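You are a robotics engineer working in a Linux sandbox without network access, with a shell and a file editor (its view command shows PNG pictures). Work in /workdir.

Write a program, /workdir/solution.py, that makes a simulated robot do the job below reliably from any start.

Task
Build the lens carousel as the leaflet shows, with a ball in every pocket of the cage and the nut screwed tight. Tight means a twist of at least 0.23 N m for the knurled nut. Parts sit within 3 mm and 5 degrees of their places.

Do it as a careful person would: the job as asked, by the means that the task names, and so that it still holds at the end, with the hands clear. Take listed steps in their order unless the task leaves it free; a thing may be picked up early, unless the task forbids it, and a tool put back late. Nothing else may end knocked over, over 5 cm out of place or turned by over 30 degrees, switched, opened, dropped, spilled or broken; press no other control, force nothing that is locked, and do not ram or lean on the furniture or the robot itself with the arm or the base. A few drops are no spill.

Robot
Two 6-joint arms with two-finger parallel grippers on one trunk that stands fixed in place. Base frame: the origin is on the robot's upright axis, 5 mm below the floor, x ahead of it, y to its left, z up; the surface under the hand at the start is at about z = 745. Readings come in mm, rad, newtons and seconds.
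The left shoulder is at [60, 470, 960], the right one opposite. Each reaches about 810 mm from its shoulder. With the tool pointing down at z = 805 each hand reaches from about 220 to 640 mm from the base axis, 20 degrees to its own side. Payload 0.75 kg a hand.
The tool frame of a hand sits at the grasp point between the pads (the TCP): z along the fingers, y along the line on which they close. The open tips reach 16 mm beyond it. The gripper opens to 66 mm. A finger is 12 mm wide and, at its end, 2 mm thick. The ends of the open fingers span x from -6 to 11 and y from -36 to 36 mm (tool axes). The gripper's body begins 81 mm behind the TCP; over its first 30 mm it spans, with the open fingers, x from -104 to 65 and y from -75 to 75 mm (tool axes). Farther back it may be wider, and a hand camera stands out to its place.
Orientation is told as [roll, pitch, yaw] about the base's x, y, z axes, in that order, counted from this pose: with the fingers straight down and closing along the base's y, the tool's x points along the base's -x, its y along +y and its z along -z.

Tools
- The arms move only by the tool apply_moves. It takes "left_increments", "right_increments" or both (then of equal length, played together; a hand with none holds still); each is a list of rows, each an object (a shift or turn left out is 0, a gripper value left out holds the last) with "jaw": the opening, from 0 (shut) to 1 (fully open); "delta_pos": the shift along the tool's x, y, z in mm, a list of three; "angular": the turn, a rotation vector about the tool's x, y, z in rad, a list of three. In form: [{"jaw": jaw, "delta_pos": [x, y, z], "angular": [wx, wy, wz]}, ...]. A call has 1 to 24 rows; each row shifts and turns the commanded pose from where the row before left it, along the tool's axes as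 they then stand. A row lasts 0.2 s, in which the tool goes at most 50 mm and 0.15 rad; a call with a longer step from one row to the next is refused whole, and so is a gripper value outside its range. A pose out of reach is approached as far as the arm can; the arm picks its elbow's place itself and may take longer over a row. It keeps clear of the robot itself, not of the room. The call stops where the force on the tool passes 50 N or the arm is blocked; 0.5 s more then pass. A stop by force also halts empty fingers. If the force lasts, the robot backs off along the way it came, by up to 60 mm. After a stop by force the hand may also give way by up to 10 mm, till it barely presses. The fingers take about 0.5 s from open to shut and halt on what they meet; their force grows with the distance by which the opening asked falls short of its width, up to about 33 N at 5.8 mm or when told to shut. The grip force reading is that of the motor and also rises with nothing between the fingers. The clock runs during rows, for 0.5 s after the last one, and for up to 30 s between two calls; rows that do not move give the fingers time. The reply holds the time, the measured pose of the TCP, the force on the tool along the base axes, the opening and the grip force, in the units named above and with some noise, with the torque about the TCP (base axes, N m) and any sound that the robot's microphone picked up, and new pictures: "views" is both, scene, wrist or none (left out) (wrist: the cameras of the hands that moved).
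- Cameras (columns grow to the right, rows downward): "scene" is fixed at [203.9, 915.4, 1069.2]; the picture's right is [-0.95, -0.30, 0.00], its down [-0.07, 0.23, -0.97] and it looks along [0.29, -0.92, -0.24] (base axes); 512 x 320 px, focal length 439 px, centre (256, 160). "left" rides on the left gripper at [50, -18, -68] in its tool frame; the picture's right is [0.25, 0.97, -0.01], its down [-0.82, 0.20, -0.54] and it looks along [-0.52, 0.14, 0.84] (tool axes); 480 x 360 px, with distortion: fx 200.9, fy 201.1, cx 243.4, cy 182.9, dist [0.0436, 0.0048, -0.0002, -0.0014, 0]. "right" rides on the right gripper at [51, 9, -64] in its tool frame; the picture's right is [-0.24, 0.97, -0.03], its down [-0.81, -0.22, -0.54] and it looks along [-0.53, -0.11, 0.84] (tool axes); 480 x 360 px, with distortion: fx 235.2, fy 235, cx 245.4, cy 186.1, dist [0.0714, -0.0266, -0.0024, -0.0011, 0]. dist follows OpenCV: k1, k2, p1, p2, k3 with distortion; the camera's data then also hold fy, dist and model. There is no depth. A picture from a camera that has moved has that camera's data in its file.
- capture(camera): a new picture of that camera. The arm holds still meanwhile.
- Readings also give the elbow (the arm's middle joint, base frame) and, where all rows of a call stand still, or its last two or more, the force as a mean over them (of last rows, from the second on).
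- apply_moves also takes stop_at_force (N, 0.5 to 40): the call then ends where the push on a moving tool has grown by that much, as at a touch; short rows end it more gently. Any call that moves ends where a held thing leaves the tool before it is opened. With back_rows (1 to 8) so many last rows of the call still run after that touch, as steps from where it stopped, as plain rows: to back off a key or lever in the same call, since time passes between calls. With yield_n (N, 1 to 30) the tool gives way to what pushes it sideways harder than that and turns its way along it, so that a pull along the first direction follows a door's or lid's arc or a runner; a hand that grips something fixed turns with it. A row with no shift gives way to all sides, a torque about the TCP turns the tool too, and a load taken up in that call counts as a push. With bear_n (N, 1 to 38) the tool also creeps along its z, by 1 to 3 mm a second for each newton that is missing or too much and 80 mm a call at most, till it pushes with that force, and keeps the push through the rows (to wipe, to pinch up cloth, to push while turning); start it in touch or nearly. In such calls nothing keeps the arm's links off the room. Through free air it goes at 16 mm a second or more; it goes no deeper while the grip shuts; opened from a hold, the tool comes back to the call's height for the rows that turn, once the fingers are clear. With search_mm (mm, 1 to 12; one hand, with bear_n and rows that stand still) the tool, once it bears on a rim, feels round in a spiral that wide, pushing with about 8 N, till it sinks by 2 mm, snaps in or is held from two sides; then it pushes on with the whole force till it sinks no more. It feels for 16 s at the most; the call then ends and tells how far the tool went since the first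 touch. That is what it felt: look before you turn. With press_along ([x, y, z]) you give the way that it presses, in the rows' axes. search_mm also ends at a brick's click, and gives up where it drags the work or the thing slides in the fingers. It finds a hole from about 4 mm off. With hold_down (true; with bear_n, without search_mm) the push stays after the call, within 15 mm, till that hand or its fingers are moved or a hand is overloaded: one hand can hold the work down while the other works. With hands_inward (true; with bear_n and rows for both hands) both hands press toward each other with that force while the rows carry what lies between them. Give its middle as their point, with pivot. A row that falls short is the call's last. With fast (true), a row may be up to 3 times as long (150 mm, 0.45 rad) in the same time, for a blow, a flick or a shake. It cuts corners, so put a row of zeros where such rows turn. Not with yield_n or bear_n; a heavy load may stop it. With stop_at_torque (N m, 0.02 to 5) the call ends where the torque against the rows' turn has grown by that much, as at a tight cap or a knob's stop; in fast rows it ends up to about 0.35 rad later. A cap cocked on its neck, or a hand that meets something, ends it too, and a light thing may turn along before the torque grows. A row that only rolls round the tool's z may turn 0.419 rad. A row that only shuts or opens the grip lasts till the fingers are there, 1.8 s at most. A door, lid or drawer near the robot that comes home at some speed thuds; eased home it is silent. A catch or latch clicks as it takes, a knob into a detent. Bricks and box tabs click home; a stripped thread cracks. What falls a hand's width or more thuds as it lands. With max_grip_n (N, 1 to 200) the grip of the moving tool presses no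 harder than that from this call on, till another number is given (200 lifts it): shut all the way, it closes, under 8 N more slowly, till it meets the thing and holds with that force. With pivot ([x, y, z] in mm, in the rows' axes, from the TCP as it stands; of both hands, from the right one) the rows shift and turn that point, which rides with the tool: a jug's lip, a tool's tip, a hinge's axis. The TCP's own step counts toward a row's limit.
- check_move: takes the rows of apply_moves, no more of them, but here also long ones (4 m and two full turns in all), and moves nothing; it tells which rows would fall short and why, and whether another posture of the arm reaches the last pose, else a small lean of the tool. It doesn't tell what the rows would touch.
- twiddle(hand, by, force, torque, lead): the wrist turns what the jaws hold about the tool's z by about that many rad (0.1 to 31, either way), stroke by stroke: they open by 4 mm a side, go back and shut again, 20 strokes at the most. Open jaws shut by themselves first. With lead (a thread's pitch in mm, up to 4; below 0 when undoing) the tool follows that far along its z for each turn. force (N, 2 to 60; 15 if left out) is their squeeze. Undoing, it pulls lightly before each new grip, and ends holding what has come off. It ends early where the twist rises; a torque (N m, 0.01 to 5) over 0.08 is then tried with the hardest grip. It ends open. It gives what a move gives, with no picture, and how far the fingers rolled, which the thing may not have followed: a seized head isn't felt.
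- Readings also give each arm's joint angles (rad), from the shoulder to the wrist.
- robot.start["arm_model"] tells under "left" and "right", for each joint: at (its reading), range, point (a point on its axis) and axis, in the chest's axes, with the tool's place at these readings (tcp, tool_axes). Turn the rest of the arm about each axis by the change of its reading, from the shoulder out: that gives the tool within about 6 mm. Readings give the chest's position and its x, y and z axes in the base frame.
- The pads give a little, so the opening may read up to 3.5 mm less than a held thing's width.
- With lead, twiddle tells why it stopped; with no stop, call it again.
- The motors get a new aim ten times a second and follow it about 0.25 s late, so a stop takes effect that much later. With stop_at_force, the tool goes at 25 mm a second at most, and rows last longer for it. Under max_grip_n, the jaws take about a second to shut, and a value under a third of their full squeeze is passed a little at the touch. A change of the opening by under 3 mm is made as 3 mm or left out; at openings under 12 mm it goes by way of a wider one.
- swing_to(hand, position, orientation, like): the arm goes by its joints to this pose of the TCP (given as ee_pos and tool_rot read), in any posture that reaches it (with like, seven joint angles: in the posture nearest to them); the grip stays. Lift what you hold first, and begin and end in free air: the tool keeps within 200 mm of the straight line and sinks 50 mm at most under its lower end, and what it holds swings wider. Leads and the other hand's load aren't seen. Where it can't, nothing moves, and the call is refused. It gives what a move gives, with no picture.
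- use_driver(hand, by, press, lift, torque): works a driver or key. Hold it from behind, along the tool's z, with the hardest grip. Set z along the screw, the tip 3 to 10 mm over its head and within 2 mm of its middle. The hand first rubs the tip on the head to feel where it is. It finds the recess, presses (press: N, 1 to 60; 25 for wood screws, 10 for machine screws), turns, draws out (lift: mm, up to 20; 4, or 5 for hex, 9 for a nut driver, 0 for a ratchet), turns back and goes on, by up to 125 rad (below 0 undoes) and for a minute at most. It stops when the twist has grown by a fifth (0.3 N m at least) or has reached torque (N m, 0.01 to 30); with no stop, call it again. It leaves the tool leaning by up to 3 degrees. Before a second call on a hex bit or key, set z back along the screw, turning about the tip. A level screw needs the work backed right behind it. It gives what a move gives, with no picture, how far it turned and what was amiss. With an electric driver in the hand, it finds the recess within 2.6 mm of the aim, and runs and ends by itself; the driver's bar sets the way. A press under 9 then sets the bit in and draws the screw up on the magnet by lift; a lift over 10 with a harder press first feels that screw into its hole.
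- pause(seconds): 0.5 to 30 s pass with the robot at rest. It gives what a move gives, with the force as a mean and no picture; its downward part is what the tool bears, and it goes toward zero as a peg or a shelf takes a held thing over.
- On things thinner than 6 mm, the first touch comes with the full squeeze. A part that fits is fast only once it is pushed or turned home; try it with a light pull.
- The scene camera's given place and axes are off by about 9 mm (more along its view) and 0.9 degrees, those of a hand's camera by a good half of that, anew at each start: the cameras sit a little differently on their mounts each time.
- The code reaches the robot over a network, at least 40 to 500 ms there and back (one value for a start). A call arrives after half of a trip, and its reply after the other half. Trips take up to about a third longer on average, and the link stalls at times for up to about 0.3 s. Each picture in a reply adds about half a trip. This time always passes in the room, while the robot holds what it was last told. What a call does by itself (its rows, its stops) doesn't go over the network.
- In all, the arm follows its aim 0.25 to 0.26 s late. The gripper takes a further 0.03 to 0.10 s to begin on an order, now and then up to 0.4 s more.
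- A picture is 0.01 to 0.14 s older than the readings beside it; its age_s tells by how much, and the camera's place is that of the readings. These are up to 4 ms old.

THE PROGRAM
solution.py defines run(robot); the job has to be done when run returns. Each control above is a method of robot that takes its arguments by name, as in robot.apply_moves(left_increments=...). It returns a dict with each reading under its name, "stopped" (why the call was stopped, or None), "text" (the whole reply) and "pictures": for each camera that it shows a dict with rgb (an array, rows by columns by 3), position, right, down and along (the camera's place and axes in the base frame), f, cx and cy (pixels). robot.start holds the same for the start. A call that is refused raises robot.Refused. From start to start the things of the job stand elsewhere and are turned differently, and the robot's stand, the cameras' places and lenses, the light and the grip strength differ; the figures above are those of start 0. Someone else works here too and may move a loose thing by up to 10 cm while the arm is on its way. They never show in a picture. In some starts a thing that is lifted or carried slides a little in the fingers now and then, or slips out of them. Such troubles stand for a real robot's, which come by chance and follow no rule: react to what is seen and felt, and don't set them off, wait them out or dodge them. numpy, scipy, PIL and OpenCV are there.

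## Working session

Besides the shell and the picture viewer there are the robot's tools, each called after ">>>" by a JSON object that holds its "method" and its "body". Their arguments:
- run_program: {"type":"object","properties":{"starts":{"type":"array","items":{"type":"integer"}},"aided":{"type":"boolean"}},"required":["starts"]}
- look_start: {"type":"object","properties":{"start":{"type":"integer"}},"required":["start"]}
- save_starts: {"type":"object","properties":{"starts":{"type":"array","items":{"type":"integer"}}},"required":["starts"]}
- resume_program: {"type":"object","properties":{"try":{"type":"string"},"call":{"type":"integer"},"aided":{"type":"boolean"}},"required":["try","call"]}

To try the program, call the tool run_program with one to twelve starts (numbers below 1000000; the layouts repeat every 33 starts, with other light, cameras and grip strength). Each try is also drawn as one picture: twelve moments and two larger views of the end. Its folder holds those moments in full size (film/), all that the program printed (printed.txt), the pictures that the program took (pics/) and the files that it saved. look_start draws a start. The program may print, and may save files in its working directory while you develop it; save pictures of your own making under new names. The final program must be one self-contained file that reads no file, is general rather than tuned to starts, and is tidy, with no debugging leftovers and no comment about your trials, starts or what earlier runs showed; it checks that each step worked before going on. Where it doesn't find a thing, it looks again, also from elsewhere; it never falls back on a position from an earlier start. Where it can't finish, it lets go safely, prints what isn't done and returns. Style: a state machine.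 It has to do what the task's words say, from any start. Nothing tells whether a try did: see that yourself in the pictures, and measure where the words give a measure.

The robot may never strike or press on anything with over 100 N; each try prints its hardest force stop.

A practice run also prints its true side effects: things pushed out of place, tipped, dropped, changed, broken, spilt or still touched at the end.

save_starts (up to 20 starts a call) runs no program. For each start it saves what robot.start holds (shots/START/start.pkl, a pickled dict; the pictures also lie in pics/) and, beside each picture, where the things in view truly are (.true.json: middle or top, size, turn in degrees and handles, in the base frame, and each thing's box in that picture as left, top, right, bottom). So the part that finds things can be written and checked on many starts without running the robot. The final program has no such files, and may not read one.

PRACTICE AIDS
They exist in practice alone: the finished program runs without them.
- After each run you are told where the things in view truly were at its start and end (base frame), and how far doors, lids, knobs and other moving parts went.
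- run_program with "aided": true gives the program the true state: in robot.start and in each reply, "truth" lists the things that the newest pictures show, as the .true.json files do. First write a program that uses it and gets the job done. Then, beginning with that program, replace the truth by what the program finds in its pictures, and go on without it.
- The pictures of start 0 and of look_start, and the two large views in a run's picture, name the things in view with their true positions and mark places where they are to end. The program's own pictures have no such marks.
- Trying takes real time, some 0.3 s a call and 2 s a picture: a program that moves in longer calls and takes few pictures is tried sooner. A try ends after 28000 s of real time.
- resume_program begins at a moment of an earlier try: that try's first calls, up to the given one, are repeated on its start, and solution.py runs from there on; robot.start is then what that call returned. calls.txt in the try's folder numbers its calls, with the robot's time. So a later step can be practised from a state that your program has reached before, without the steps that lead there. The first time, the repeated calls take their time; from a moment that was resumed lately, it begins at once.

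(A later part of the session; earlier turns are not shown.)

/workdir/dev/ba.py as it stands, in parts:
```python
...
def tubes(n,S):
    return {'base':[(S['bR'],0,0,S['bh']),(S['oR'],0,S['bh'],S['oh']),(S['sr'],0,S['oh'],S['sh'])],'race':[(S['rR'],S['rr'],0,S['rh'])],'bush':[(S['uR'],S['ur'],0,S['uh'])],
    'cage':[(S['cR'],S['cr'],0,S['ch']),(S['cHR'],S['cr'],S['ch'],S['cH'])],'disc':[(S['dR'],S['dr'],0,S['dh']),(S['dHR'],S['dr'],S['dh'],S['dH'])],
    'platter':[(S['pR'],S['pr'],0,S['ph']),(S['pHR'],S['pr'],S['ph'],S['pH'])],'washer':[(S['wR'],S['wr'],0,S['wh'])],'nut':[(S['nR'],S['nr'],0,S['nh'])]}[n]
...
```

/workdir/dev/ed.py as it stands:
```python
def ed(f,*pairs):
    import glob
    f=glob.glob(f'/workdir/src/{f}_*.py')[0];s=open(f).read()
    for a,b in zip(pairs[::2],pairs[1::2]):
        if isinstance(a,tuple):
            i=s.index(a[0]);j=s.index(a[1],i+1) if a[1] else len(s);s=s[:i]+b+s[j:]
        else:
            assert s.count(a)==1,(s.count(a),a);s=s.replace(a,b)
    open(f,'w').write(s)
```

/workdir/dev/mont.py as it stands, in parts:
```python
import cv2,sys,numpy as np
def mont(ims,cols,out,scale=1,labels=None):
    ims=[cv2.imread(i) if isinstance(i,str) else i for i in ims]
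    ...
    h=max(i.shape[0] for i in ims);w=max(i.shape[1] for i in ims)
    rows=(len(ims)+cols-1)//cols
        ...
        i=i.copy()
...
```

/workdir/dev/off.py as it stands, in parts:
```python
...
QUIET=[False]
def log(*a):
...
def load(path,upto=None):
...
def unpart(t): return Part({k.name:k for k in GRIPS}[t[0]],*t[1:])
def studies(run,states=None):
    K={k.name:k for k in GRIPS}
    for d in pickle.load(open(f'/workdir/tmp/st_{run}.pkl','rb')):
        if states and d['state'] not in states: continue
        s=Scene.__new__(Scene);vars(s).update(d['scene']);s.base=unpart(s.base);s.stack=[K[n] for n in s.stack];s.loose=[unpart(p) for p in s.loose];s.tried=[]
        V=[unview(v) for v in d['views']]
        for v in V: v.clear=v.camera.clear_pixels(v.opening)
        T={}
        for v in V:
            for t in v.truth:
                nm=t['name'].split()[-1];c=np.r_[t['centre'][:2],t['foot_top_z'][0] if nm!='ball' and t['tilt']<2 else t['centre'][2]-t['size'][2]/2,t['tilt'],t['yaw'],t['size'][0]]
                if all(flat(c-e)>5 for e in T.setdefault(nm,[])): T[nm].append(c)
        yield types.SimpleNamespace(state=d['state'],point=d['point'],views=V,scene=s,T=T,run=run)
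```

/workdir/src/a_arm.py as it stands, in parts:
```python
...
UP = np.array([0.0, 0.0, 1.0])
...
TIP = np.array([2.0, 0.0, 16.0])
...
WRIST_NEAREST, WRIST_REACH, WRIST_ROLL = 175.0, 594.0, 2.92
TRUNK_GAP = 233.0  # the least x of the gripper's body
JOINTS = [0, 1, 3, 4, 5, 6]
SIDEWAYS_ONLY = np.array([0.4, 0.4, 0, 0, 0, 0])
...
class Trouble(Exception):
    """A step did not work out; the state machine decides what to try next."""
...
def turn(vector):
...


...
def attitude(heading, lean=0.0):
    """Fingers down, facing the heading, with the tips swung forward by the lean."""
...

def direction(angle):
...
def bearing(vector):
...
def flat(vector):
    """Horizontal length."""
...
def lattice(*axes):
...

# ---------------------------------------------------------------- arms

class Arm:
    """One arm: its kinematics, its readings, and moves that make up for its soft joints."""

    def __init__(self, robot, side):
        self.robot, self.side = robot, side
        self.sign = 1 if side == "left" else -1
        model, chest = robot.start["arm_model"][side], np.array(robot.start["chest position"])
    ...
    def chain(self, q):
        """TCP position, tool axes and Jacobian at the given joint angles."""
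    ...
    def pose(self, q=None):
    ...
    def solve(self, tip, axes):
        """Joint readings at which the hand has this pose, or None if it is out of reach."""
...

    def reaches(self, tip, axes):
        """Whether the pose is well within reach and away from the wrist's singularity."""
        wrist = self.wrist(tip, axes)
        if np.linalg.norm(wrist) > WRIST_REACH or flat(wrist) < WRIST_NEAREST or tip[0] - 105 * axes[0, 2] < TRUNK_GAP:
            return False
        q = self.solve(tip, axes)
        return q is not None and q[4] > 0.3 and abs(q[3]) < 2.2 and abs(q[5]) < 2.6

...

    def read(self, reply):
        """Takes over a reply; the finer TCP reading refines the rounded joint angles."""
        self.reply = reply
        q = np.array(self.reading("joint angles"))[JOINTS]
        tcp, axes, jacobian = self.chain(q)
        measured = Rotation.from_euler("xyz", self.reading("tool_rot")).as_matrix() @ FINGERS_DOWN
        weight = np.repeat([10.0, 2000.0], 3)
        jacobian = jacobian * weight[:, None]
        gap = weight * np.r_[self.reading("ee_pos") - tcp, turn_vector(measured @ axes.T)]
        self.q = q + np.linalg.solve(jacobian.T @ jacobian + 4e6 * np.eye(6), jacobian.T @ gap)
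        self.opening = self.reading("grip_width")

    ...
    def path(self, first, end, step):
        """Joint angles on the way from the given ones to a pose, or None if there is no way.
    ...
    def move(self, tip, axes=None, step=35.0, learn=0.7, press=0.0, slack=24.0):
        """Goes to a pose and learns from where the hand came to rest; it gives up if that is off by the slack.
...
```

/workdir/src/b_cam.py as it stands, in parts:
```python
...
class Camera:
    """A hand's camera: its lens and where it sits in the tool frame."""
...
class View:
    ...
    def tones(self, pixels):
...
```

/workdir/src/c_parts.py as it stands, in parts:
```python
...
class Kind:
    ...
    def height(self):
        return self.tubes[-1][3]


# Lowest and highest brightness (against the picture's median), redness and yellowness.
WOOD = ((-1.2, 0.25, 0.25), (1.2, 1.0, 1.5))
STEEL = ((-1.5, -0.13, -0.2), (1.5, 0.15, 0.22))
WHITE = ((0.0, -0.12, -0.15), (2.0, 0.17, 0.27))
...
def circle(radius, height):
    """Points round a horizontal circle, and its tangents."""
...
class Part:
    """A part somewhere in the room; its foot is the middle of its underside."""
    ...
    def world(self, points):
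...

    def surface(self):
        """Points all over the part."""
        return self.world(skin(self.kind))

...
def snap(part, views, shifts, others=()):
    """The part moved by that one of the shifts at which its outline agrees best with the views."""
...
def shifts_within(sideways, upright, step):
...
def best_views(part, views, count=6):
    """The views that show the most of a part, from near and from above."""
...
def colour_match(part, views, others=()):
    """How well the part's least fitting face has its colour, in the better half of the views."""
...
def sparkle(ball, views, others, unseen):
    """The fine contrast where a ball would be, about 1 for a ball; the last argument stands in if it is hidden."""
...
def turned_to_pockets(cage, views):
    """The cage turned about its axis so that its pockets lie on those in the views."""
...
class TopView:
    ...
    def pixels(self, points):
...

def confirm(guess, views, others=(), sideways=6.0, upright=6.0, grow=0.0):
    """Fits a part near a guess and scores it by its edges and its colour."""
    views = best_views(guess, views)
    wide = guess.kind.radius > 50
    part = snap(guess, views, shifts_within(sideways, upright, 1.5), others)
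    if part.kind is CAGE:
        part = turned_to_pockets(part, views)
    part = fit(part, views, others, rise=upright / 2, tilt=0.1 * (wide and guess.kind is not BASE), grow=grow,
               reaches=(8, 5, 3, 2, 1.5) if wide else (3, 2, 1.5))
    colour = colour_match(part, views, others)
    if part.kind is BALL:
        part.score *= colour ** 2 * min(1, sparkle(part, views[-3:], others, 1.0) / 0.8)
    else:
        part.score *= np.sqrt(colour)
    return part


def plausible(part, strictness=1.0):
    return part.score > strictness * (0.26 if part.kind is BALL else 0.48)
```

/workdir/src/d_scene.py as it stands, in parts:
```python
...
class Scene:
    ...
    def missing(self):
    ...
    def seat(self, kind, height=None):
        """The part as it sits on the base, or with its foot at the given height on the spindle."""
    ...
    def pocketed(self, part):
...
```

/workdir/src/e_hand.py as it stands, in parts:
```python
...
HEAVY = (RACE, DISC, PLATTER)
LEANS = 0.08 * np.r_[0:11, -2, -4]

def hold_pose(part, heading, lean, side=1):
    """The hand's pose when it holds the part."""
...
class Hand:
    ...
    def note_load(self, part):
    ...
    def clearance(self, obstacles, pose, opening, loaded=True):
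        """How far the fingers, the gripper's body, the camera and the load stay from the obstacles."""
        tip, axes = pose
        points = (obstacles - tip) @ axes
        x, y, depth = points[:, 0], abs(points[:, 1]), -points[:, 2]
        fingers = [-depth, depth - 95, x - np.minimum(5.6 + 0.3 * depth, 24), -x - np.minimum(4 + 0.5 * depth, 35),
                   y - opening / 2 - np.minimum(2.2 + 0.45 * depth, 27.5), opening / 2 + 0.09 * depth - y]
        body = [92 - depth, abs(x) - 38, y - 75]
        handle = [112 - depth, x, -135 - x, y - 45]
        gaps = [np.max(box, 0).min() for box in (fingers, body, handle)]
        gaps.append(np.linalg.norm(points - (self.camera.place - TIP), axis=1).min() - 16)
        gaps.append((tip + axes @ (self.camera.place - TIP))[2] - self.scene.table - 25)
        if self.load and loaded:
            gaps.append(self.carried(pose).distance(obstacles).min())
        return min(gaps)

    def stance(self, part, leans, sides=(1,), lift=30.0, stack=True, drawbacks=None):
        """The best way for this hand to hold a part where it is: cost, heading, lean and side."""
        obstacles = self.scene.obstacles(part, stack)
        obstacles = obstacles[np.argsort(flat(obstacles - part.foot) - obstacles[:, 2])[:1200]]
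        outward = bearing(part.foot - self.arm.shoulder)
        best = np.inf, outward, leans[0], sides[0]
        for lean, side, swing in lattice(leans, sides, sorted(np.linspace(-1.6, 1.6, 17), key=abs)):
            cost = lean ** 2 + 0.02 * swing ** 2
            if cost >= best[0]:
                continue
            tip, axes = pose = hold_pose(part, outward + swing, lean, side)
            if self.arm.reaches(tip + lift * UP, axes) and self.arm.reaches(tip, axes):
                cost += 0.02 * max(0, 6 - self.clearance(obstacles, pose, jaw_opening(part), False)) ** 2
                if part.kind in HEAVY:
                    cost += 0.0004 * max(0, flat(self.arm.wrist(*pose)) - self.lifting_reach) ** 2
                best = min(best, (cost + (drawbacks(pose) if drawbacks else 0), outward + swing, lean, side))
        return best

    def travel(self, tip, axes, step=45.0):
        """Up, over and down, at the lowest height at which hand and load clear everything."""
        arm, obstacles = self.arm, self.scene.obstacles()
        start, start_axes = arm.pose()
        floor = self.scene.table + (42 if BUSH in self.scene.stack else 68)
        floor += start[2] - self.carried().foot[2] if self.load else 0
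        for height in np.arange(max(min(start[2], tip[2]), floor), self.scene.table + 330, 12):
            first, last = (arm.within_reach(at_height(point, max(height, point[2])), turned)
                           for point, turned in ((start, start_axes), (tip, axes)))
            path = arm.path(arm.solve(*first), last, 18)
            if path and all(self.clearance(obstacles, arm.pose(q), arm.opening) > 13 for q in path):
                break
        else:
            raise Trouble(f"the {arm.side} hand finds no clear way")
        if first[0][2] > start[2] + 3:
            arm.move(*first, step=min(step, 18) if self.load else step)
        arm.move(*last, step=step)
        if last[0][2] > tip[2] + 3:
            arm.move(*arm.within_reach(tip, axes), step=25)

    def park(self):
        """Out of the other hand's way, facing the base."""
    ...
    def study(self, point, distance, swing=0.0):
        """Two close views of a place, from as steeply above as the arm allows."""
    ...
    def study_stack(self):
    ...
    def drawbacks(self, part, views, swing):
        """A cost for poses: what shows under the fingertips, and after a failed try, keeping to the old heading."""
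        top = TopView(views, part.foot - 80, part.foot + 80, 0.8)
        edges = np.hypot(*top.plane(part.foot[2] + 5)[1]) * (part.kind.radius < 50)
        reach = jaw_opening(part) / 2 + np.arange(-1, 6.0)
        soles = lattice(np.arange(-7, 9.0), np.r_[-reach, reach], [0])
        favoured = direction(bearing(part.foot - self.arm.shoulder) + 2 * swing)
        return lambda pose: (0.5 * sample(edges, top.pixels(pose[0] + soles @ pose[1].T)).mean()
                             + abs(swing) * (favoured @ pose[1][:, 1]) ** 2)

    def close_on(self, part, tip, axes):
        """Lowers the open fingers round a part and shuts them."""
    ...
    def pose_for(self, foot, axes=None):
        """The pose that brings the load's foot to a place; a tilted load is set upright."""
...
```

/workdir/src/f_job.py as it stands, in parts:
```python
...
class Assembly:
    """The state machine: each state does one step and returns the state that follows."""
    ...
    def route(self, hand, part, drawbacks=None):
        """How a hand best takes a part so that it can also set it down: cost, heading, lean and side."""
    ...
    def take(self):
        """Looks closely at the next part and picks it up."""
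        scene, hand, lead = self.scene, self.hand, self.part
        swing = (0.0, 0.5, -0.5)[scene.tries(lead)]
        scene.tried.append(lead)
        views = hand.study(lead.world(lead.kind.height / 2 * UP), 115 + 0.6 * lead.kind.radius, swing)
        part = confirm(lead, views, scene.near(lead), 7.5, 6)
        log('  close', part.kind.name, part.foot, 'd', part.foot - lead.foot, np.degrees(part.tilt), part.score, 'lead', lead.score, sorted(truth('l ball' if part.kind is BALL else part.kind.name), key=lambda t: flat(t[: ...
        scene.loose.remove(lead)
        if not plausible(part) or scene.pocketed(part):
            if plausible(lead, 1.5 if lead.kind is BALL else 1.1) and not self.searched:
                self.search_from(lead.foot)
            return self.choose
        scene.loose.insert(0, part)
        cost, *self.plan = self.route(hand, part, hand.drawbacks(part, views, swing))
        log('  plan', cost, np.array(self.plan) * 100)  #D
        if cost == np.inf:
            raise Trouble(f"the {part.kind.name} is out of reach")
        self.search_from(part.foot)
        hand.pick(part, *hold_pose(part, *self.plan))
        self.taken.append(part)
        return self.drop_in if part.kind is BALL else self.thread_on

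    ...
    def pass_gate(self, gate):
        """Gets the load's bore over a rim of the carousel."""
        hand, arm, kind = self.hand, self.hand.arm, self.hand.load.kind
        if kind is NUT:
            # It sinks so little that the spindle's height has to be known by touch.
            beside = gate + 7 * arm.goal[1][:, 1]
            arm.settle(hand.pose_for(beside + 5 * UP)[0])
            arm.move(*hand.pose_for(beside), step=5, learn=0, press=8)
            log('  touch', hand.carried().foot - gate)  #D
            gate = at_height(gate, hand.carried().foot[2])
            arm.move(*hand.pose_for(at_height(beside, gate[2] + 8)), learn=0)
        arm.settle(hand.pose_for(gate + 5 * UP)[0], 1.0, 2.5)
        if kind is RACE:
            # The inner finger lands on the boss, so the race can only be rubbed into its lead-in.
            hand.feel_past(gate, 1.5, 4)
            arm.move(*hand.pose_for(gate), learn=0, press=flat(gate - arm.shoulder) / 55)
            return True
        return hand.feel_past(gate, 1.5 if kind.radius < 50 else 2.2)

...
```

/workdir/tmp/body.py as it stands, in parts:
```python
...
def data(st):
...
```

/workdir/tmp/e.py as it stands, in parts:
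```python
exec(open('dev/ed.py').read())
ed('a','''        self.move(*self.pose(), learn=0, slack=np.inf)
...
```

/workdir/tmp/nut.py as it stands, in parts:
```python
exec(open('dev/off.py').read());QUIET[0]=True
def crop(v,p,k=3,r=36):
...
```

View /workdir/tmp/m.png

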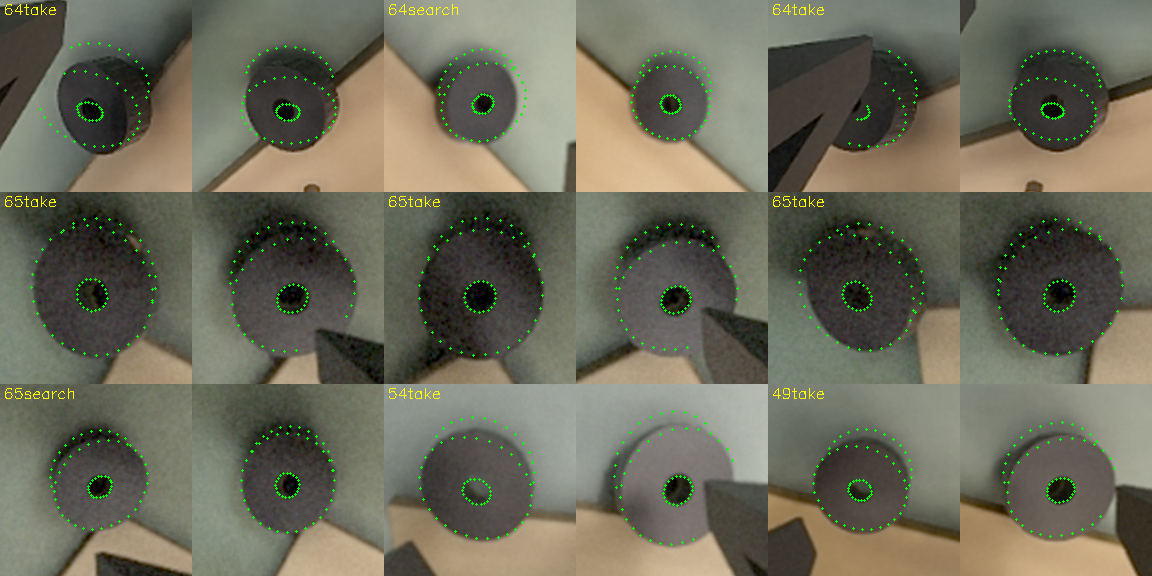

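```bash
cd /workdir && export OMP_NUM_THREADS=1
python - <<'E'
exec(open('dev/ed.py').read())
ed('c',
('def confirm(','def plausible'),
'''def match(guess, views, others, sideways, upright, tilt=0.0, grow=0.0):
    """Fits a part near a guess and scores it by its edges and its colour."""
    part = snap(guess, views, shifts_within(sideways, upright, 1.5), others)
    if part.kind is CAGE:
        part = turned_to_pockets(part, views)
    part = fit(part, views, others, rise=upright / 2, tilt=tilt, grow=grow,
               reaches=(8, 5, 3, 2, 1.5) if part.kind.wide else (5, 3, 2, 1.5) if tilt else (3, 2, 1.5))
    colour = colour_match(part, views, others)
    if part.kind is BALL:
        part.score *= colour ** 2 * min(1, sparkle(part, views[-3:], others, 1.0) / 0.8)
    else:
        part.score *= np.sqrt(colour)
    return part


def confirm(guess, views, others=(), sideways=6.0, upright=6.0, grow=0.0):
    """The best match near a guess; a small flat part may also lean on the edge of a board."""
    views, kind = best_views(guess, views), guess.kind
    if kind not in (WASHER, NUT):
        return match(guess, views, others, sideways, upright, 0.1 * (kind.wide and kind is not BASE), grow)
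    level = match(guess.tipped(np.zeros(3)), views, others, sideways, upright)
    slants = 0.3 * direction(np.arange(8) * np.pi / 4) if 0.2 < level.score < 0.72 else []
    leaning = [match(level.tipped(slant), views, others, 4.5, 4.5, 0.1) for slant in slants]
    return max([level] + [part for part in leaning if part.tilt > 0.12 and part.score > level.score + 0.06],
               key=lambda part: part.score)


''',
'''    def surface(self):''',
'''    def tipped(self, slant):
        """Leaning by this turn from the upright, with the middle of its top where it is."""
        axes = turn(slant)
        return replace(self, foot=self.foot + self.size * self.kind.height * (self.axes - axes)[:, 2], axes=axes)

    def surface(self):''',
'''        return self.tubes[-1][3]
''','''        return self.tubes[-1][3]

    @property
    def wide(self):
        return self.radius > 50
''')
import re,glob
for f in glob.glob('src/[d-f]_*.py'):
    s=open(f).read();s=re.sub(r'\((\S*)kind\.radius > 50\)',r'\1kind.wide',s);s=re.sub(r'kind\.radius > 50','kind.wide',s)
    s=s.replace('(part.kind.radius < 50)','(not part.kind.wide)').replace('1.5 if kind.radius < 50 else 2.2','2.2 if kind.wide else 1.5');open(f,'w').write(s)
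E
grep -n "radius [<>] 50\|\.wide" src/*.py | cut -c1-170; time python tmp/nut.py | cut -c1-70
```

```text
src/c_parts.py:21:        return self.radius > 50
src/c_parts.py:366:               reaches=(8, 5, 3, 2, 1.5) if part.kind.wide else (5, 3, 2, 1.5) if tilt else (3, 2, 1.5))
src/c_parts.py:379:        return match(guess, views, others, sideways, upright, 0.1 * (kind.wide and kind is not BASE), grow)
src/d_scene.py:107:        part = fit(part, views, self.built(), 1, 1, 0.03 * kind.wide, reaches=(2, 1.5))
src/d_scene.py:166:            if not found and shelf.kind.wide and flat(shelf.foot - spot) < 90:
src/e_hand.py:141:        edges = np.hypot(*top.plane(part.foot[2] + 5)[1]) * (not part.kind.wide)
src/e_hand.py:184:                       reaches=(12, 8, 5, 3, 2, 1.5) if guess.kind.wide else (6, 4, 2, 1.5))
src/f_job.py:362:        return hand.feel_past(gate, 2.2 if kind.wide else 1.5)
024_start64 take left [ 280.8 -147.4  751.1] 0.58 1.0 25.0 [np.float32
024_start64 search right [ 279.1 -148.   753. ] 0.7 1.0 23.0 [np.float
024_start64 take left [ 284.7 -151.9  745.2] 0.5 1.0 23.0 [np.float32(
024_start65 take right [ 225.2 -345.1  735.3] 0.61 1.0 15.0 [np.float3
024_start65 take right [ 223.3 -343.4  736.1] 0.69 1.0 18.0 [np.float3
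024_start65 take right [ 222.5 -347.7  735.8] 0.46 1.0 0.0 [np.float32
024_start65 search right [ 222.2 -347.9  735.6] 0.64 1.0 0.0 [np.float
023_start54 take right [ 322.9 -331.8  746.2] 0.7 1.0 15.0 [np.float32
023_start49 take right [ 316.7 -343.1  749.2] 0.7 1.0 15.0 [np.float32
real	0m4.095s
user	0m2.887s
sys	0m0.959s
```

View /workdir/tmp/m.png

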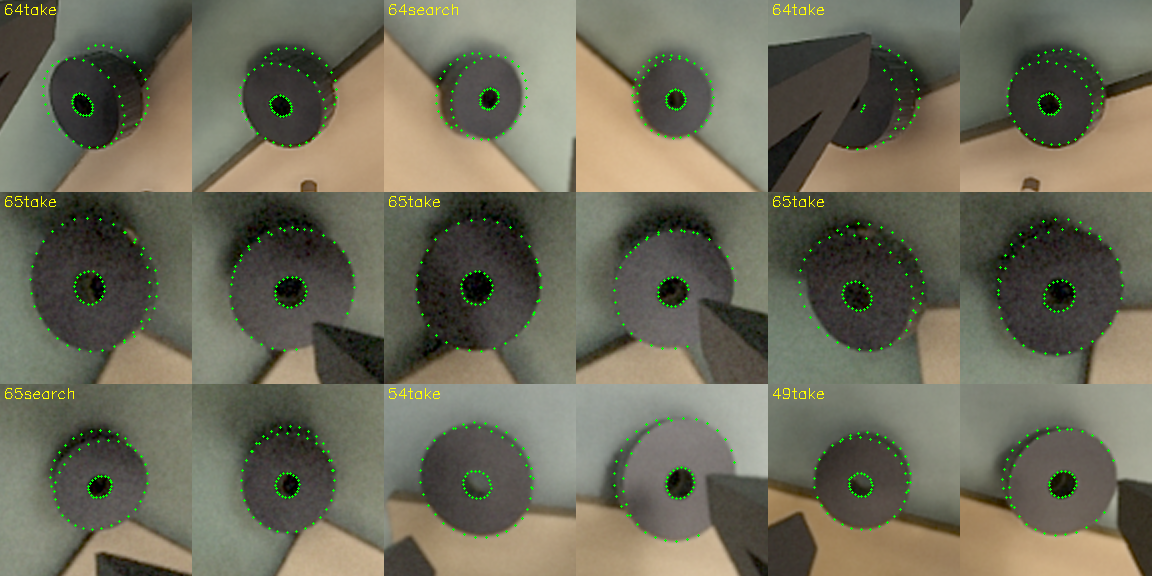

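>>> {"method": "save_starts", "body": {"starts": [65,64,97,130]}}

```text
shots/65: start.pkl, pics/000_scene.true.json, pics/000_right.true.json, pics/000_left.true.json
shots/64: start.pkl, pics/000_scene.true.json, pics/000_right.true.json, pics/000_left.true.json
shots/97: start.pkl, pics/000_scene.true.json, pics/000_right.true.json, pics/000_left.true.json
shots/130: start.pkl, pics/000_scene.true.json, pics/000_right.true.json, pics/000_left.true.json
```

```bash
cd /workdir && python - <<'E'
import glob,json
for f in sorted(glob.glob('shots/*/**/*.true.json',recursive=True)):
    if int(f.split('/')[1])>32:
        j=json.load(open(f));j=j if isinstance(j,list) else [v for v in j.values() if isinstance(v,list)][0]
        print(f,[t for t in j if 'nut' in t['name']])
E
cat tmp/d1.txt; ls tmp/st_*.pkl | wc -l
```

```text
shots/130/pics/000_left.true.json []
shots/130/pics/000_right.true.json []
shots/130/pics/000_scene.true.json []
shots/64/pics/000_left.true.json []
shots/64/pics/000_right.true.json []
shots/64/pics/000_scene.true.json []
shots/65/pics/000_left.true.json [{'name': 'knurled nut', 'centre': [223.0, -346.0, 741.0], 'size': [30.0, 28.0, 15.0], 'yaw': 75.0, 'tilt': 15, 'foot_top_z': [729.0, 753.0]}]
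shots/65/pics/000_right.true.json [{'name': 'knurled nut', 'centre': [223.0, -346.0, 741.0], 'size': [30.0, 28.0, 15.0], 'yaw': 75.0, 'tilt': 15, 'foot_top_z': [729.0, 753.0], 'box': [67, 13, 96, 43]}]
shots/65/pics/000_scene.true.json [{'name': 'knurled nut', 'centre': [223.0, -346.0, 741.0], 'size': [30.0, 28.0, 15.0], 'yaw': 75.0, 'tilt': 15, 'foot_top_z': [729.0, 753.0], 'box': [290, 238, 298, 247]}]
shots/97/pics/000_left.true.json []
shots/97/pics/000_right.true.json []
shots/97/pics/000_scene.true.json []
024_start64 1336 194
023_start49 787 52
023_start52 721 39
023_start53 717 42
023_start55 739 43
28
```

```bash
cd /workdir && export OMP_NUM_THREADS=1; cat > tmp/nut2.py <<'E'
exec(open('dev/off.py').read());QUIET[0]=True
import os
if not os.path.exists('tmp/nutst.pkl'):
    O=[]
    for f in sorted(glob.glob('tmp/st_*.pkl')):
        for d in pickle.load(open(f,'rb')):
            if d['state']=='take' and 'platter' in d['scene']['stack']: O.append(dict(d,state=f[7:-4]))
    pickle.dump(O,open('tmp/nutst.pkl','wb'));os.symlink('nutst.pkl','tmp/st_nuts.pk')
src=open('dev/off.py').read();exec(src[src.index('def studies'):].replace('{run}.pkl','{run}.pk'))
out={}
for s in studies('nuts'):
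    k=s.scene.missing[0];lead=Part(k,s.point-k.height/2*s.scene.size*UP,s.scene.size)
    p=confirm(lead,s.views,[],7.5,6);t=s.T.get(k.name)
    out.setdefault(k.name,[]).append(f"{s.state[-2:]}:{p.score:.2f}"+(f"/t{np.degrees(p.tilt):.0f}@{np.degrees(bearing(p.axes[:,2])):.0f}" if p.tilt>.01 else '')+(f"(T{t[0][3]:.0f})" if t and t[0][3]>2 else ''))
for k,v in out.items(): print(k,' '.join(v))
E
python tmp/nut2.py
```

```text
washer 35:0.08 35:0.74 37:0.82 44:0.73 45:0.75 34:0.76 35:0.84/t12@-171 35:0.76 36:0.81 37:0.82 45:0.74 33:0.83 36:0.81 41:0.48 44:0.73 46:0.78 47:0.70 48:0.83 49:0.79 50:0.79 51:0.79 49:0.78 52:0.79 53:0.77 54:0.85 55:0.61 64:0.78 65:0.80
nut 35:0.83 37:0.74 44:0.67 45:0.73 34:0.72 35:0.84 36:0.75 37:0.73 45:0.74 33:0.80 36:0.75 41:0.65 44:0.67 44:0.05 44:0.72 46:0.70 47:0.74 48:0.74 49:0.71/t15@175(T13) 50:0.77 50:0.79 51:0.79 49:0.70/t15@-176(T13) 52:0.74 53:0.73 54:0.70/t16@180(T15) 55:0.73 64:0.58/t25@177 64:0.50/t23@171 64:0.63/t30@177 64:0.48/t22@170 64:0.59/t28@177 64:0.48/t20@173 64:0.61/t28@178 64:0.50/t20@173 64:0.65/t30@178 65:0.61/t15@-136 65:0.69/t19@-104 65:0.52/t16@-133 65:0.61/t16@-136 65:0.64/t19@-110 65:0.52/t15@-131 65:0.62/t15@-139 65:0.70/t17@-104 65:0.53/t13@-163 65:0.58/t16@-150 65:0.69/t17@-105 65:0.56/t14@-142 65:0.53 65:0.66/t18@-107
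```

```bash
cd /workdir && export OMP_NUM_THREADS=1; cat > tmp/nut3.py <<'E'
__name__='x';exec(open('tmp/nut.py').read())
src=open('dev/off.py').read();exec(src[src.index('def studies'):].replace('{run}.pkl','{run}.pk'))
ims=[];lab=[]
for s in studies('nuts'):
    k=s.scene.missing[0]
    if k is WASHER and s.state[-2:] in('41','55','35'):
        p=confirm(Part(k,s.point-k.height/2*s.scene.size*UP,s.scene.size),s.views,[],7.5,6)
        print(s.state,round(p.score,2),round(colour_match(p,s.views),2),[(100*v.tones(v.pixels(p.world(circle(9.5,3)[0]))).mean(0)).astype(int).tolist() for v in s.views],s.T.get('washer'))
        ims+=[crop(v,p,2,40) for v in s.views];lab+=[s.state,'']
mont(ims,6,'tmp/m.png',1,lab)
E
python tmp/nut3.py
```

```text
020_start35 0.08 0.36 [[-28, 23, 66], [-9, 22, 66]] [array([ 344., -276.,  748.,    0.,   61.,   30.])]
020_start35 0.74 1.0 [[-66, 26, 102], [4, 24, 118]] [array([ 344., -276.,  748.,    0.,   61.,   30.])]
021_start35 0.84 1.0 [[-73, 27, 97], [16, 25, 124]] [array([ 343., -294.,  748.,    0.,   59.,   30.])]
021_start35 0.76 1.0 [[-66, 26, 102], [4, 25, 121]] [array([ 343., -294.,  748.,    0.,   59.,   30.])]
022_start41 0.48 0.96 [[-65, 30, 89], [-46, 32, 95]] [array([ 398., -141.,  765.,    0., -106.,   27.])]
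023_start55 0.61 0.99 [[-52, 33, 79], [-24, 34, 87]] [array([ 522., -358.,  749.,    0.,  116.,   30.])]
```

View /workdir/tmp/m.png

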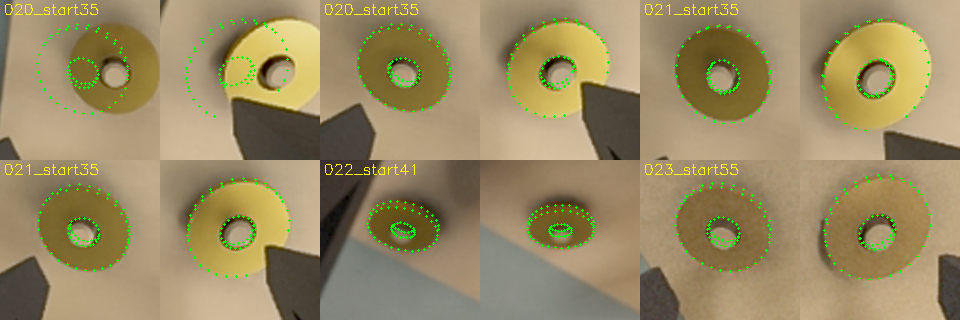

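```bash
cd /workdir && export OMP_NUM_THREADS=1; python - <<'E'
exec(open('dev/ed.py').read())
ed('c','"""The best match near a guess; a small flat part may also lean on the edge of a board."""',
'"""The best match near a guess; the nut may also lean steeply on the edge of a board."""',
'if kind not in (WASHER, NUT):','if kind is not NUT:')
ed('a',"TRUNK_GAP = 233.0  # the least x of the gripper's body\n","PLATFORM_FRONT, PLATFORM_TOP = 193.0, 848.0  # of what the arms stand on, with a margin\n",
"""# ---------------------------------------------------------------- arms
""","""# ---------------------------------------------------------------- arms

# Points on the open fingers, the gripper's body, the camera and the handle, in the tool frame.
HULL = np.vstack([*np.linspace(lattice([-2, 8], [-35, 35], [16]), lattice([-33, 26], [-61, 61], [-44]), 7),
                  lattice([-36, 40], np.linspace(-75, 75, 5), [-76, -104, -134]), lattice([46], [-20, 20], [-64]),
                  lattice([-83, -133], [-45, 0, 45], [-96, -134])])

""",
('    def reaches(self','    def read(self'),
'''    def crowding(self, q):
        """How far the hand intrudes on the robot's platform or on the foot of its own arm."""
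        tcp, axes, _ = self.chain(q)
        points = tcp + HULL @ axes.T
        foot = np.interp(points[:, 2] - PLATFORM_TOP, [-10, 50], [140, 112]) - flat(points - self.shoulder)
        return (PLATFORM_FRONT - points[points[:, 2] < PLATFORM_TOP, 0]).max(initial=foot.max())

    def reaches(self, tip, axes):
        """Whether the pose is well within reach, clear of the robot and away from the wrist's singularity."""
        wrist = self.wrist(tip, axes)
        if np.linalg.norm(wrist) > WRIST_REACH or flat(wrist) < WRIST_NEAREST:
            return False
        q = self.solve(tip, axes)
        return q is not None and q[4] > 0.3 and abs(q[3]) < 2.2 and abs(q[5]) < 2.7 and self.crowding(q) < -2

    def within_reach(self, tip, axes):
        """The pose, shifted if it is too far out or too near the robot."""
        for _ in range(5):
            wrist = self.wrist(tip, axes)
            radius = np.clip(flat(wrist), WRIST_NEAREST, np.sqrt(WRIST_REACH ** 2 - wrist[2] ** 2))
            tip = tip + (radius - flat(wrist)) * direction(bearing(wrist))
            q = self.solve(tip, axes)
            if q is None or self.crowding(q) < 0:
                break
            tip = tip + [self.crowding(q) + 3, 0, 0]
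        return tip, axes

''')
ed('e',"sorted(np.linspace(-1.6, 1.6, 17), key=abs)","sorted(np.linspace(-2.6, 2.6, 27), key=abs)",
"cost = lean ** 2 + 0.02 * swing ** 2","cost = lean ** 2 + 0.02 * swing ** 2 + 0.1 * (abs(swing) > 1.7)",
"""            if path and all(self.clearance(obstacles, arm.pose(q), arm.opening) > 13 for q in path):
""","""            if path and all(arm.crowding(q) < 3 and self.clearance(obstacles, arm.pose(q), arm.opening) > 13
                            for q in path):
""")
ed('f',"if not plausible(part) or scene.pocketed(part):","if not plausible(part, 0.8 if swing and part.kind is not BALL else 1.0) or scene.pocketed(part):")
E
cat > tmp/body4.py <<'E'
__name__='x';exec(open('tmp/body.py').read())
for st in (64,65):
    arms=load(f'024_start{st}',1)[0];r=[]
    for s,y,z,h,l,x in data(st):
        a=arms[int(s>0)];t=np.array([x,y,z]);A=attitude(h,l);q=a.solve(t,A)
        if x>101 and q is not None and flat(a.wrist(t,A))>175: r.append((a.crowding(q),x,y,z,h,l))
    r=np.array(r);print(len(r),np.percentile(r[:,0],[0,1,5,25,50,75,95]));print(r[np.argsort(r[:,0])[:5]])
E
python tmp/body4.py; cat dev/replay.py
```

```text
336 [-3.7  7.5 17.2 26.6 32.4 37.1 56.9]
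[[  -3.7  275.  -252.6  761.    -0.1    0.5]
 [  -1.6  263.   264.3  755.4   -0.1    0.3]
 [   6.7  242.  -379.4  737.3    0.2    0. ]
 [   7.4  273.   -16.2  766.9    0.2    0.5]
 [   7.8  170.   442.6  875.9   -0.2   -0.5]]
340 [-1.8  7.7 17.6 27.3 33.  37.8 58.8]
[[  -1.8  264.  -211.   756.1   -0.1    0.3]
 [  -1.7  274.  -151.6  766.     0.1    0.4]
 [   6.6  268.    69.1  736.9    0.1    0.3]
 [   6.9  268.  -245.3  765.1   -0.2    0.4]
 [   9.   167.  -546.8  870.4   -0.1   -0.5]]
# replay(run, patch): runs that try's own solution.py against its recorded replies; patch(G) may hook its globals
import pickle,os,io,contextlib
class End(BaseException): pass
def replay(run,patch,upto=None):
    L=pickle.load(open(f'/workdir/runs/{run}/log.pkl','rb'));src=open(f'/workdir/runs/{run}/solution.py').read().replace("open('log.txt', 'w')","open('/dev/null','w')")
    G={'__name__':'__main__'};exec(compile(src,run,'exec'),G);patch(G)
    class R:
        start=L[0][2];Refused=type('Refused',(Exception,),{});i=0
        def __getattr__(s,n):
            def f(**k):
                R.i+=1
                if R.i>=(upto or len(L)): raise End
                if L[R.i][0]=='refused': raise R.Refused()
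                if L[R.i][0]!=n or set(L[R.i][1])!=set(k): print('diverged at',R.i);raise End
                return L[R.i][2]
            return f
    try:
        with contextlib.redirect_stdout(io.StringIO()) if not G.get('LOUD') else contextlib.nullcontext(): G['_run'](G['_Spy'](R()))
    except End: pass
    return G,R.i
```

```bash
cd /workdir && export OMP_NUM_THREADS=1; python - <<'E'
exec(open('dev/ed.py').read())
ed('a',"""lattice([-36, 40], np.linspace(-75, 75, 5), [-76, -104, -134]), lattice([46], [-20, 20], [-64]),
""","""lattice([-36, 40], np.linspace(-75, 75, 5), [-76, -104, -134]),
                  lattice([46], [-20, 20], [-60]), lattice([62], [-25, 25], [-80]),
""")
E
python tmp/body4.py | grep -v '^ \?\[' ; cat > tmp/near.py <<'E'
exec(open('dev/off.py').read());QUIET[0]=True
L=pickle.load(open('runs/024_start65/log.pkl','rb'))[:1];rb=types.SimpleNamespace(start=L[0][2])
worst=[0]
def mv(s,tip,axes=None,step=35,**k):
    axes=s.goal[1] if axes is None else axes;p=s.path(s.q,(np.array(tip,float),axes),step)
    if p is None: raise Trouble('cannot')
    worst[0]=max(worst[0],*(s.crowding(q) for q in p));s.q=p[-1];s.goal=(tip,axes)
Arm.move=mv;Arm.set_jaw=lambda s,o:setattr(s,'opening',o or 30);Camera.look=lambda s:None
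sc=[s for s in studies('024_start65',['take']) if s.scene.missing[0] is NUT][0].scene
J=Assembly(rb);J.scene=sc
for h in J.hands: h.scene=sc
for kind,slant in((NUT,[0,0,0]),(NUT,[.1,-.27,0]),(BUSH,[0,0,0])):
  for y in (-450,-346,-250,-140):
    o=[]
    for x in (210,223,240,270):
        p=Part(kind,np.array([x,y,sc.table+3]),sc.size,turn(slant));sc.loose=[p];t=time.time()
        R=[J.route(h,p) for h in J.hands];k=int(R[1][0]<R[0][0]);h=J.hands[k];c,*plan=R[k];r='';worst[0]=-99
        if c<np.inf:
          try:
            h.load=None;h.park();h.study_stack();h.study(p.foot,125);tip,ax=hold_pose(p,*plan);h.close_on(p,tip,ax);h.note_load(p);sc.loose=[]
            h.arm.move(*h.arm.within_reach(tip+30*UP,ax));hd=h.stance(sc.seat(kind),[plan[1]],[1],110-SEATS[kind],stack=False)[1]
            h.travel(*h.pose_for(sc.seat(kind,SPINDLE_TOP+20).foot,attitude(hd,plan[1])))
          except Trouble as e: r=str(e)
        o.append(f"{'RL'[k]} c{c:.2f} h{plan[0]:.1f} l{plan[1]:.2f} w{worst[0]:.0f} {time.time()-t:.1f}s {r}")
    print(kind.name,slant[1],y,' | '.join(o))
E
python tmp/near.py
```

```text
336 [ 7.8 15.3 18.7 27.1 32.4 37.2 57.5]
340 [ 9.  14.5 18.6 27.3 33.  37.8 58.8]
nut 0 -450 R cinf h0.0 l0.00 w-99 0.2s  | R c0.38 h0.1 l-0.32 w-3 0.4s  | R c0.38 h0.1 l-0.32 w-3 0.4s  | R c0.25 h0.1 l-0.16 w-24 0.4s 
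nut 0 -346 R cinf h0.0 l0.00 w-99 0.2s  | R c0.39 h0.2 l-0.32 w-2 0.4s  | R c0.31 h2.8 l0.24 w0 0.4s  | R c0.17 h2.1 l0.24 w-5 0.4s 
nut 0 -250 R c0.52 h3.2 l0.40 w0 0.5s  | R c0.25 h3.1 l0.16 w2 0.4s  | R c0.23 h2.9 l0.16 w-2 0.4s  | R c0.06 h0.0 l0.16 w-3 0.3s 
nut 0 -140 R c0.50 h3.1 l0.40 w3 0.5s  | R c0.23 h3.1 l0.16 w0 0.5s  | R c0.22 h2.9 l0.16 w-2 0.4s  | R c0.07 h0.0 l0.16 w-3 0.2s 
nut -0.27 -450 R cinf h0.0 l0.00 w-99 0.1s  | R cinf h0.0 l0.00 w-99 0.1s  | R cinf h0.0 l0.00 w-99 0.2s  | R c0.38 h0.1 l-0.32 w-14 0.3s 
nut -0.27 -346 R cinf h0.0 l0.00 w-99 0.2s  | R cinf h0.0 l0.00 w-99 0.2s  | R cinf h0.0 l0.00 w-99 0.2s  | R c0.38 h0.5 l-0.32 w-4 0.4s 
nut -0.27 -250 R cinf h0.0 l0.00 w-99 0.2s  | R cinf h0.0 l0.00 w-99 0.2s  | R c0.40 h3.1 l0.32 w2 0.4s  | R c0.37 h2.6 l0.32 w-3 0.4s 
nut -0.27 -140 R c1.22 h3.1 l0.72 w1 0.6s  | R c0.64 h3.1 l0.48 w2 0.5s  | R c0.38 h3.1 l0.32 w1 0.5s  | R c0.26 h2.6 l0.32 w-3 0.4s 
bush 0 -450 R cinf h0.0 l0.00 w-99 0.2s  | R c0.38 h0.1 l-0.32 w-3 0.4s  | R c0.25 h0.1 l-0.16 w-3 0.4s  | R c0.10 h1.7 l0.16 w-3 0.4s 
bush 0 -346 R cinf h0.0 l0.00 w-99 0.2s  | R c0.39 h0.2 l-0.32 w-3 0.4s  | R c0.25 h2.8 l0.16 w3 0.4s  | R c0.08 h1.7 l0.16 w-3 0.3s 
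bush 0 -250 R c0.52 h3.2 l0.40 w1 0.5s  | R c0.25 h3.1 l0.16 w-2 0.4s  | R c0.23 h2.9 l0.16 w-1 0.4s  | R c0.06 h0.0 l0.16 w-3 0.3s 
bush 0 -140 R c0.50 h3.1 l0.40 w-1 0.5s  | R c0.23 h3.1 l0.16 w2 0.4s  | R c0.22 h2.9 l0.16 w3 0.4s  | R c0.06 h1.6 l0.16 w-3 0.2s 
```

```bash
cd /workdir && export OMP_NUM_THREADS=1; python - <<'E'
exec(open('dev/ed.py').read())
ed('a',"= 193.0, 848.0","= 189.0, 846.0","lattice([-2, 8], [-35, 35], [16]), lattice([-33, 26], [-61, 61], [-44])","lattice([-2, 8], [-30, 30], [16]), lattice([-33, 26], [-56, 56], [-44])","[140, 112]","[136, 110]")
ed('e',"LEANS = 0.08 * np.r_[0:11, -2, -4]","LEANS = 0.08 * np.r_[0:11, -2:-9:-2]",
"""        gaps.append((tip + axes @ (self.camera.place - TIP))[2] - self.scene.table - 25)
""","""        gaps.append(tip[2] + ((np.array([self.camera.place, HULL[-2]]) - TIP) @ axes[2]).min() - self.scene.table - 25)
""")
ed('e',"np.array([self.camera.place, HULL[-2]]) - TIP) @ axes[2]).min() - self.scene.table - 25)","HULL[HULL[:, 2] < -50] - TIP) @ axes[2]).min() - self.scene.table - 20)")
E
python tmp/body4.py | grep -v '^ \?\[' ;python tmp/near.py
```

```text
336 [ 5.7  8.9 13.7 20.4 25.2 29.3 51.1]
340 [ 4.1  8.8 13.9 21.1 25.1 30.  52.9]
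nut 0 -450 R c0.63 h0.1 l-0.48 w-3 0.4s  | R c0.38 h0.1 l-0.32 w-3 0.4s  | R c0.25 h0.1 l-0.16 w-3 0.4s  | R c0.10 h1.7 l0.16 w-2 0.4s 
nut 0 -346 R c0.63 h0.3 l-0.48 w-3 0.4s  | R c0.39 h0.2 l-0.32 w-3 0.4s  | R c0.25 h2.8 l0.16 w-1 0.4s  | R c0.07 h1.5 l0.16 w-4 0.3s 
nut 0 -250 R c0.40 h3.2 l0.32 w1 0.5s  | R c0.25 h3.1 l0.16 w3 0.4s  | R c0.23 h2.9 l0.16 w1 0.4s  | R c0.06 h0.2 l0.16 w-3 0.3s 
nut 0 -140 R c0.38 h3.1 l0.32 w0 0.5s  | R c0.23 h3.1 l0.16 w2 0.5s  | R c0.17 h2.7 l0.24 w3 0.4s  | R c0.06 h0.4 l0.16 w-3 0.2s 
nut -0.27 -450 R cinf h0.0 l0.00 w-99 0.2s  | R c0.98 h0.1 l-0.64 w-3 0.4s  | R c0.63 h0.1 l-0.48 w-3 0.4s  | R c0.38 h0.1 l-0.32 w-19 0.4s 
nut -0.27 -346 R cinf h0.0 l0.00 w-99 0.2s  | R c0.99 h0.2 l-0.64 w-3 0.4s  | R c0.63 h0.2 l-0.48 w-3 0.5s  | R c0.38 h0.5 l-0.32 w-8 0.4s 
nut -0.27 -250 R cinf h0.0 l0.00 w-99 0.3s  | R c0.52 h3.1 l0.40 w-0 0.5s  | R c0.40 h3.1 l0.32 w0 0.4s  | R c0.25 h0.4 l-0.16 w-3 0.4s 
nut -0.27 -140 R c1.00 h3.1 l0.64 w2 0.7s  | R c0.50 h3.1 l0.40 w-1 0.5s  | R c0.38 h3.1 l0.32 w-3 0.5s  | R c0.26 h0.4 l-0.16 w-3 0.3s 
bush 0 -450 R c0.64 h0.1 l-0.48 w-3 0.4s  | R c0.38 h0.1 l-0.32 w-3 0.4s  | R c0.25 h0.1 l-0.16 w-3 0.4s  | R c0.10 h-1.5 l0.16 w-3 0.3s 
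bush 0 -346 R c0.64 h0.3 l-0.48 w-3 0.5s  | R c0.39 h0.4 l-0.32 w-3 0.5s  | R c0.25 h0.6 l-0.16 w-3 0.4s  | R c0.06 h-0.3 l0.16 w-4 0.3s 
bush 0 -250 R c0.40 h3.2 l0.32 w-1 0.5s  | R c0.25 h3.1 l0.16 w-1 0.4s  | R c0.22 h2.7 l0.16 w-3 0.4s  | R c0.05 h0.4 l0.16 w-3 0.3s 
bush 0 -140 R c0.38 h3.1 l0.32 w2 0.5s  | R c0.23 h3.1 l0.16 w-2 0.4s  | R c0.10 h2.7 l0.16 w-2 0.3s  | R c0.06 h0.4 l0.16 w-3 0.2s 
```

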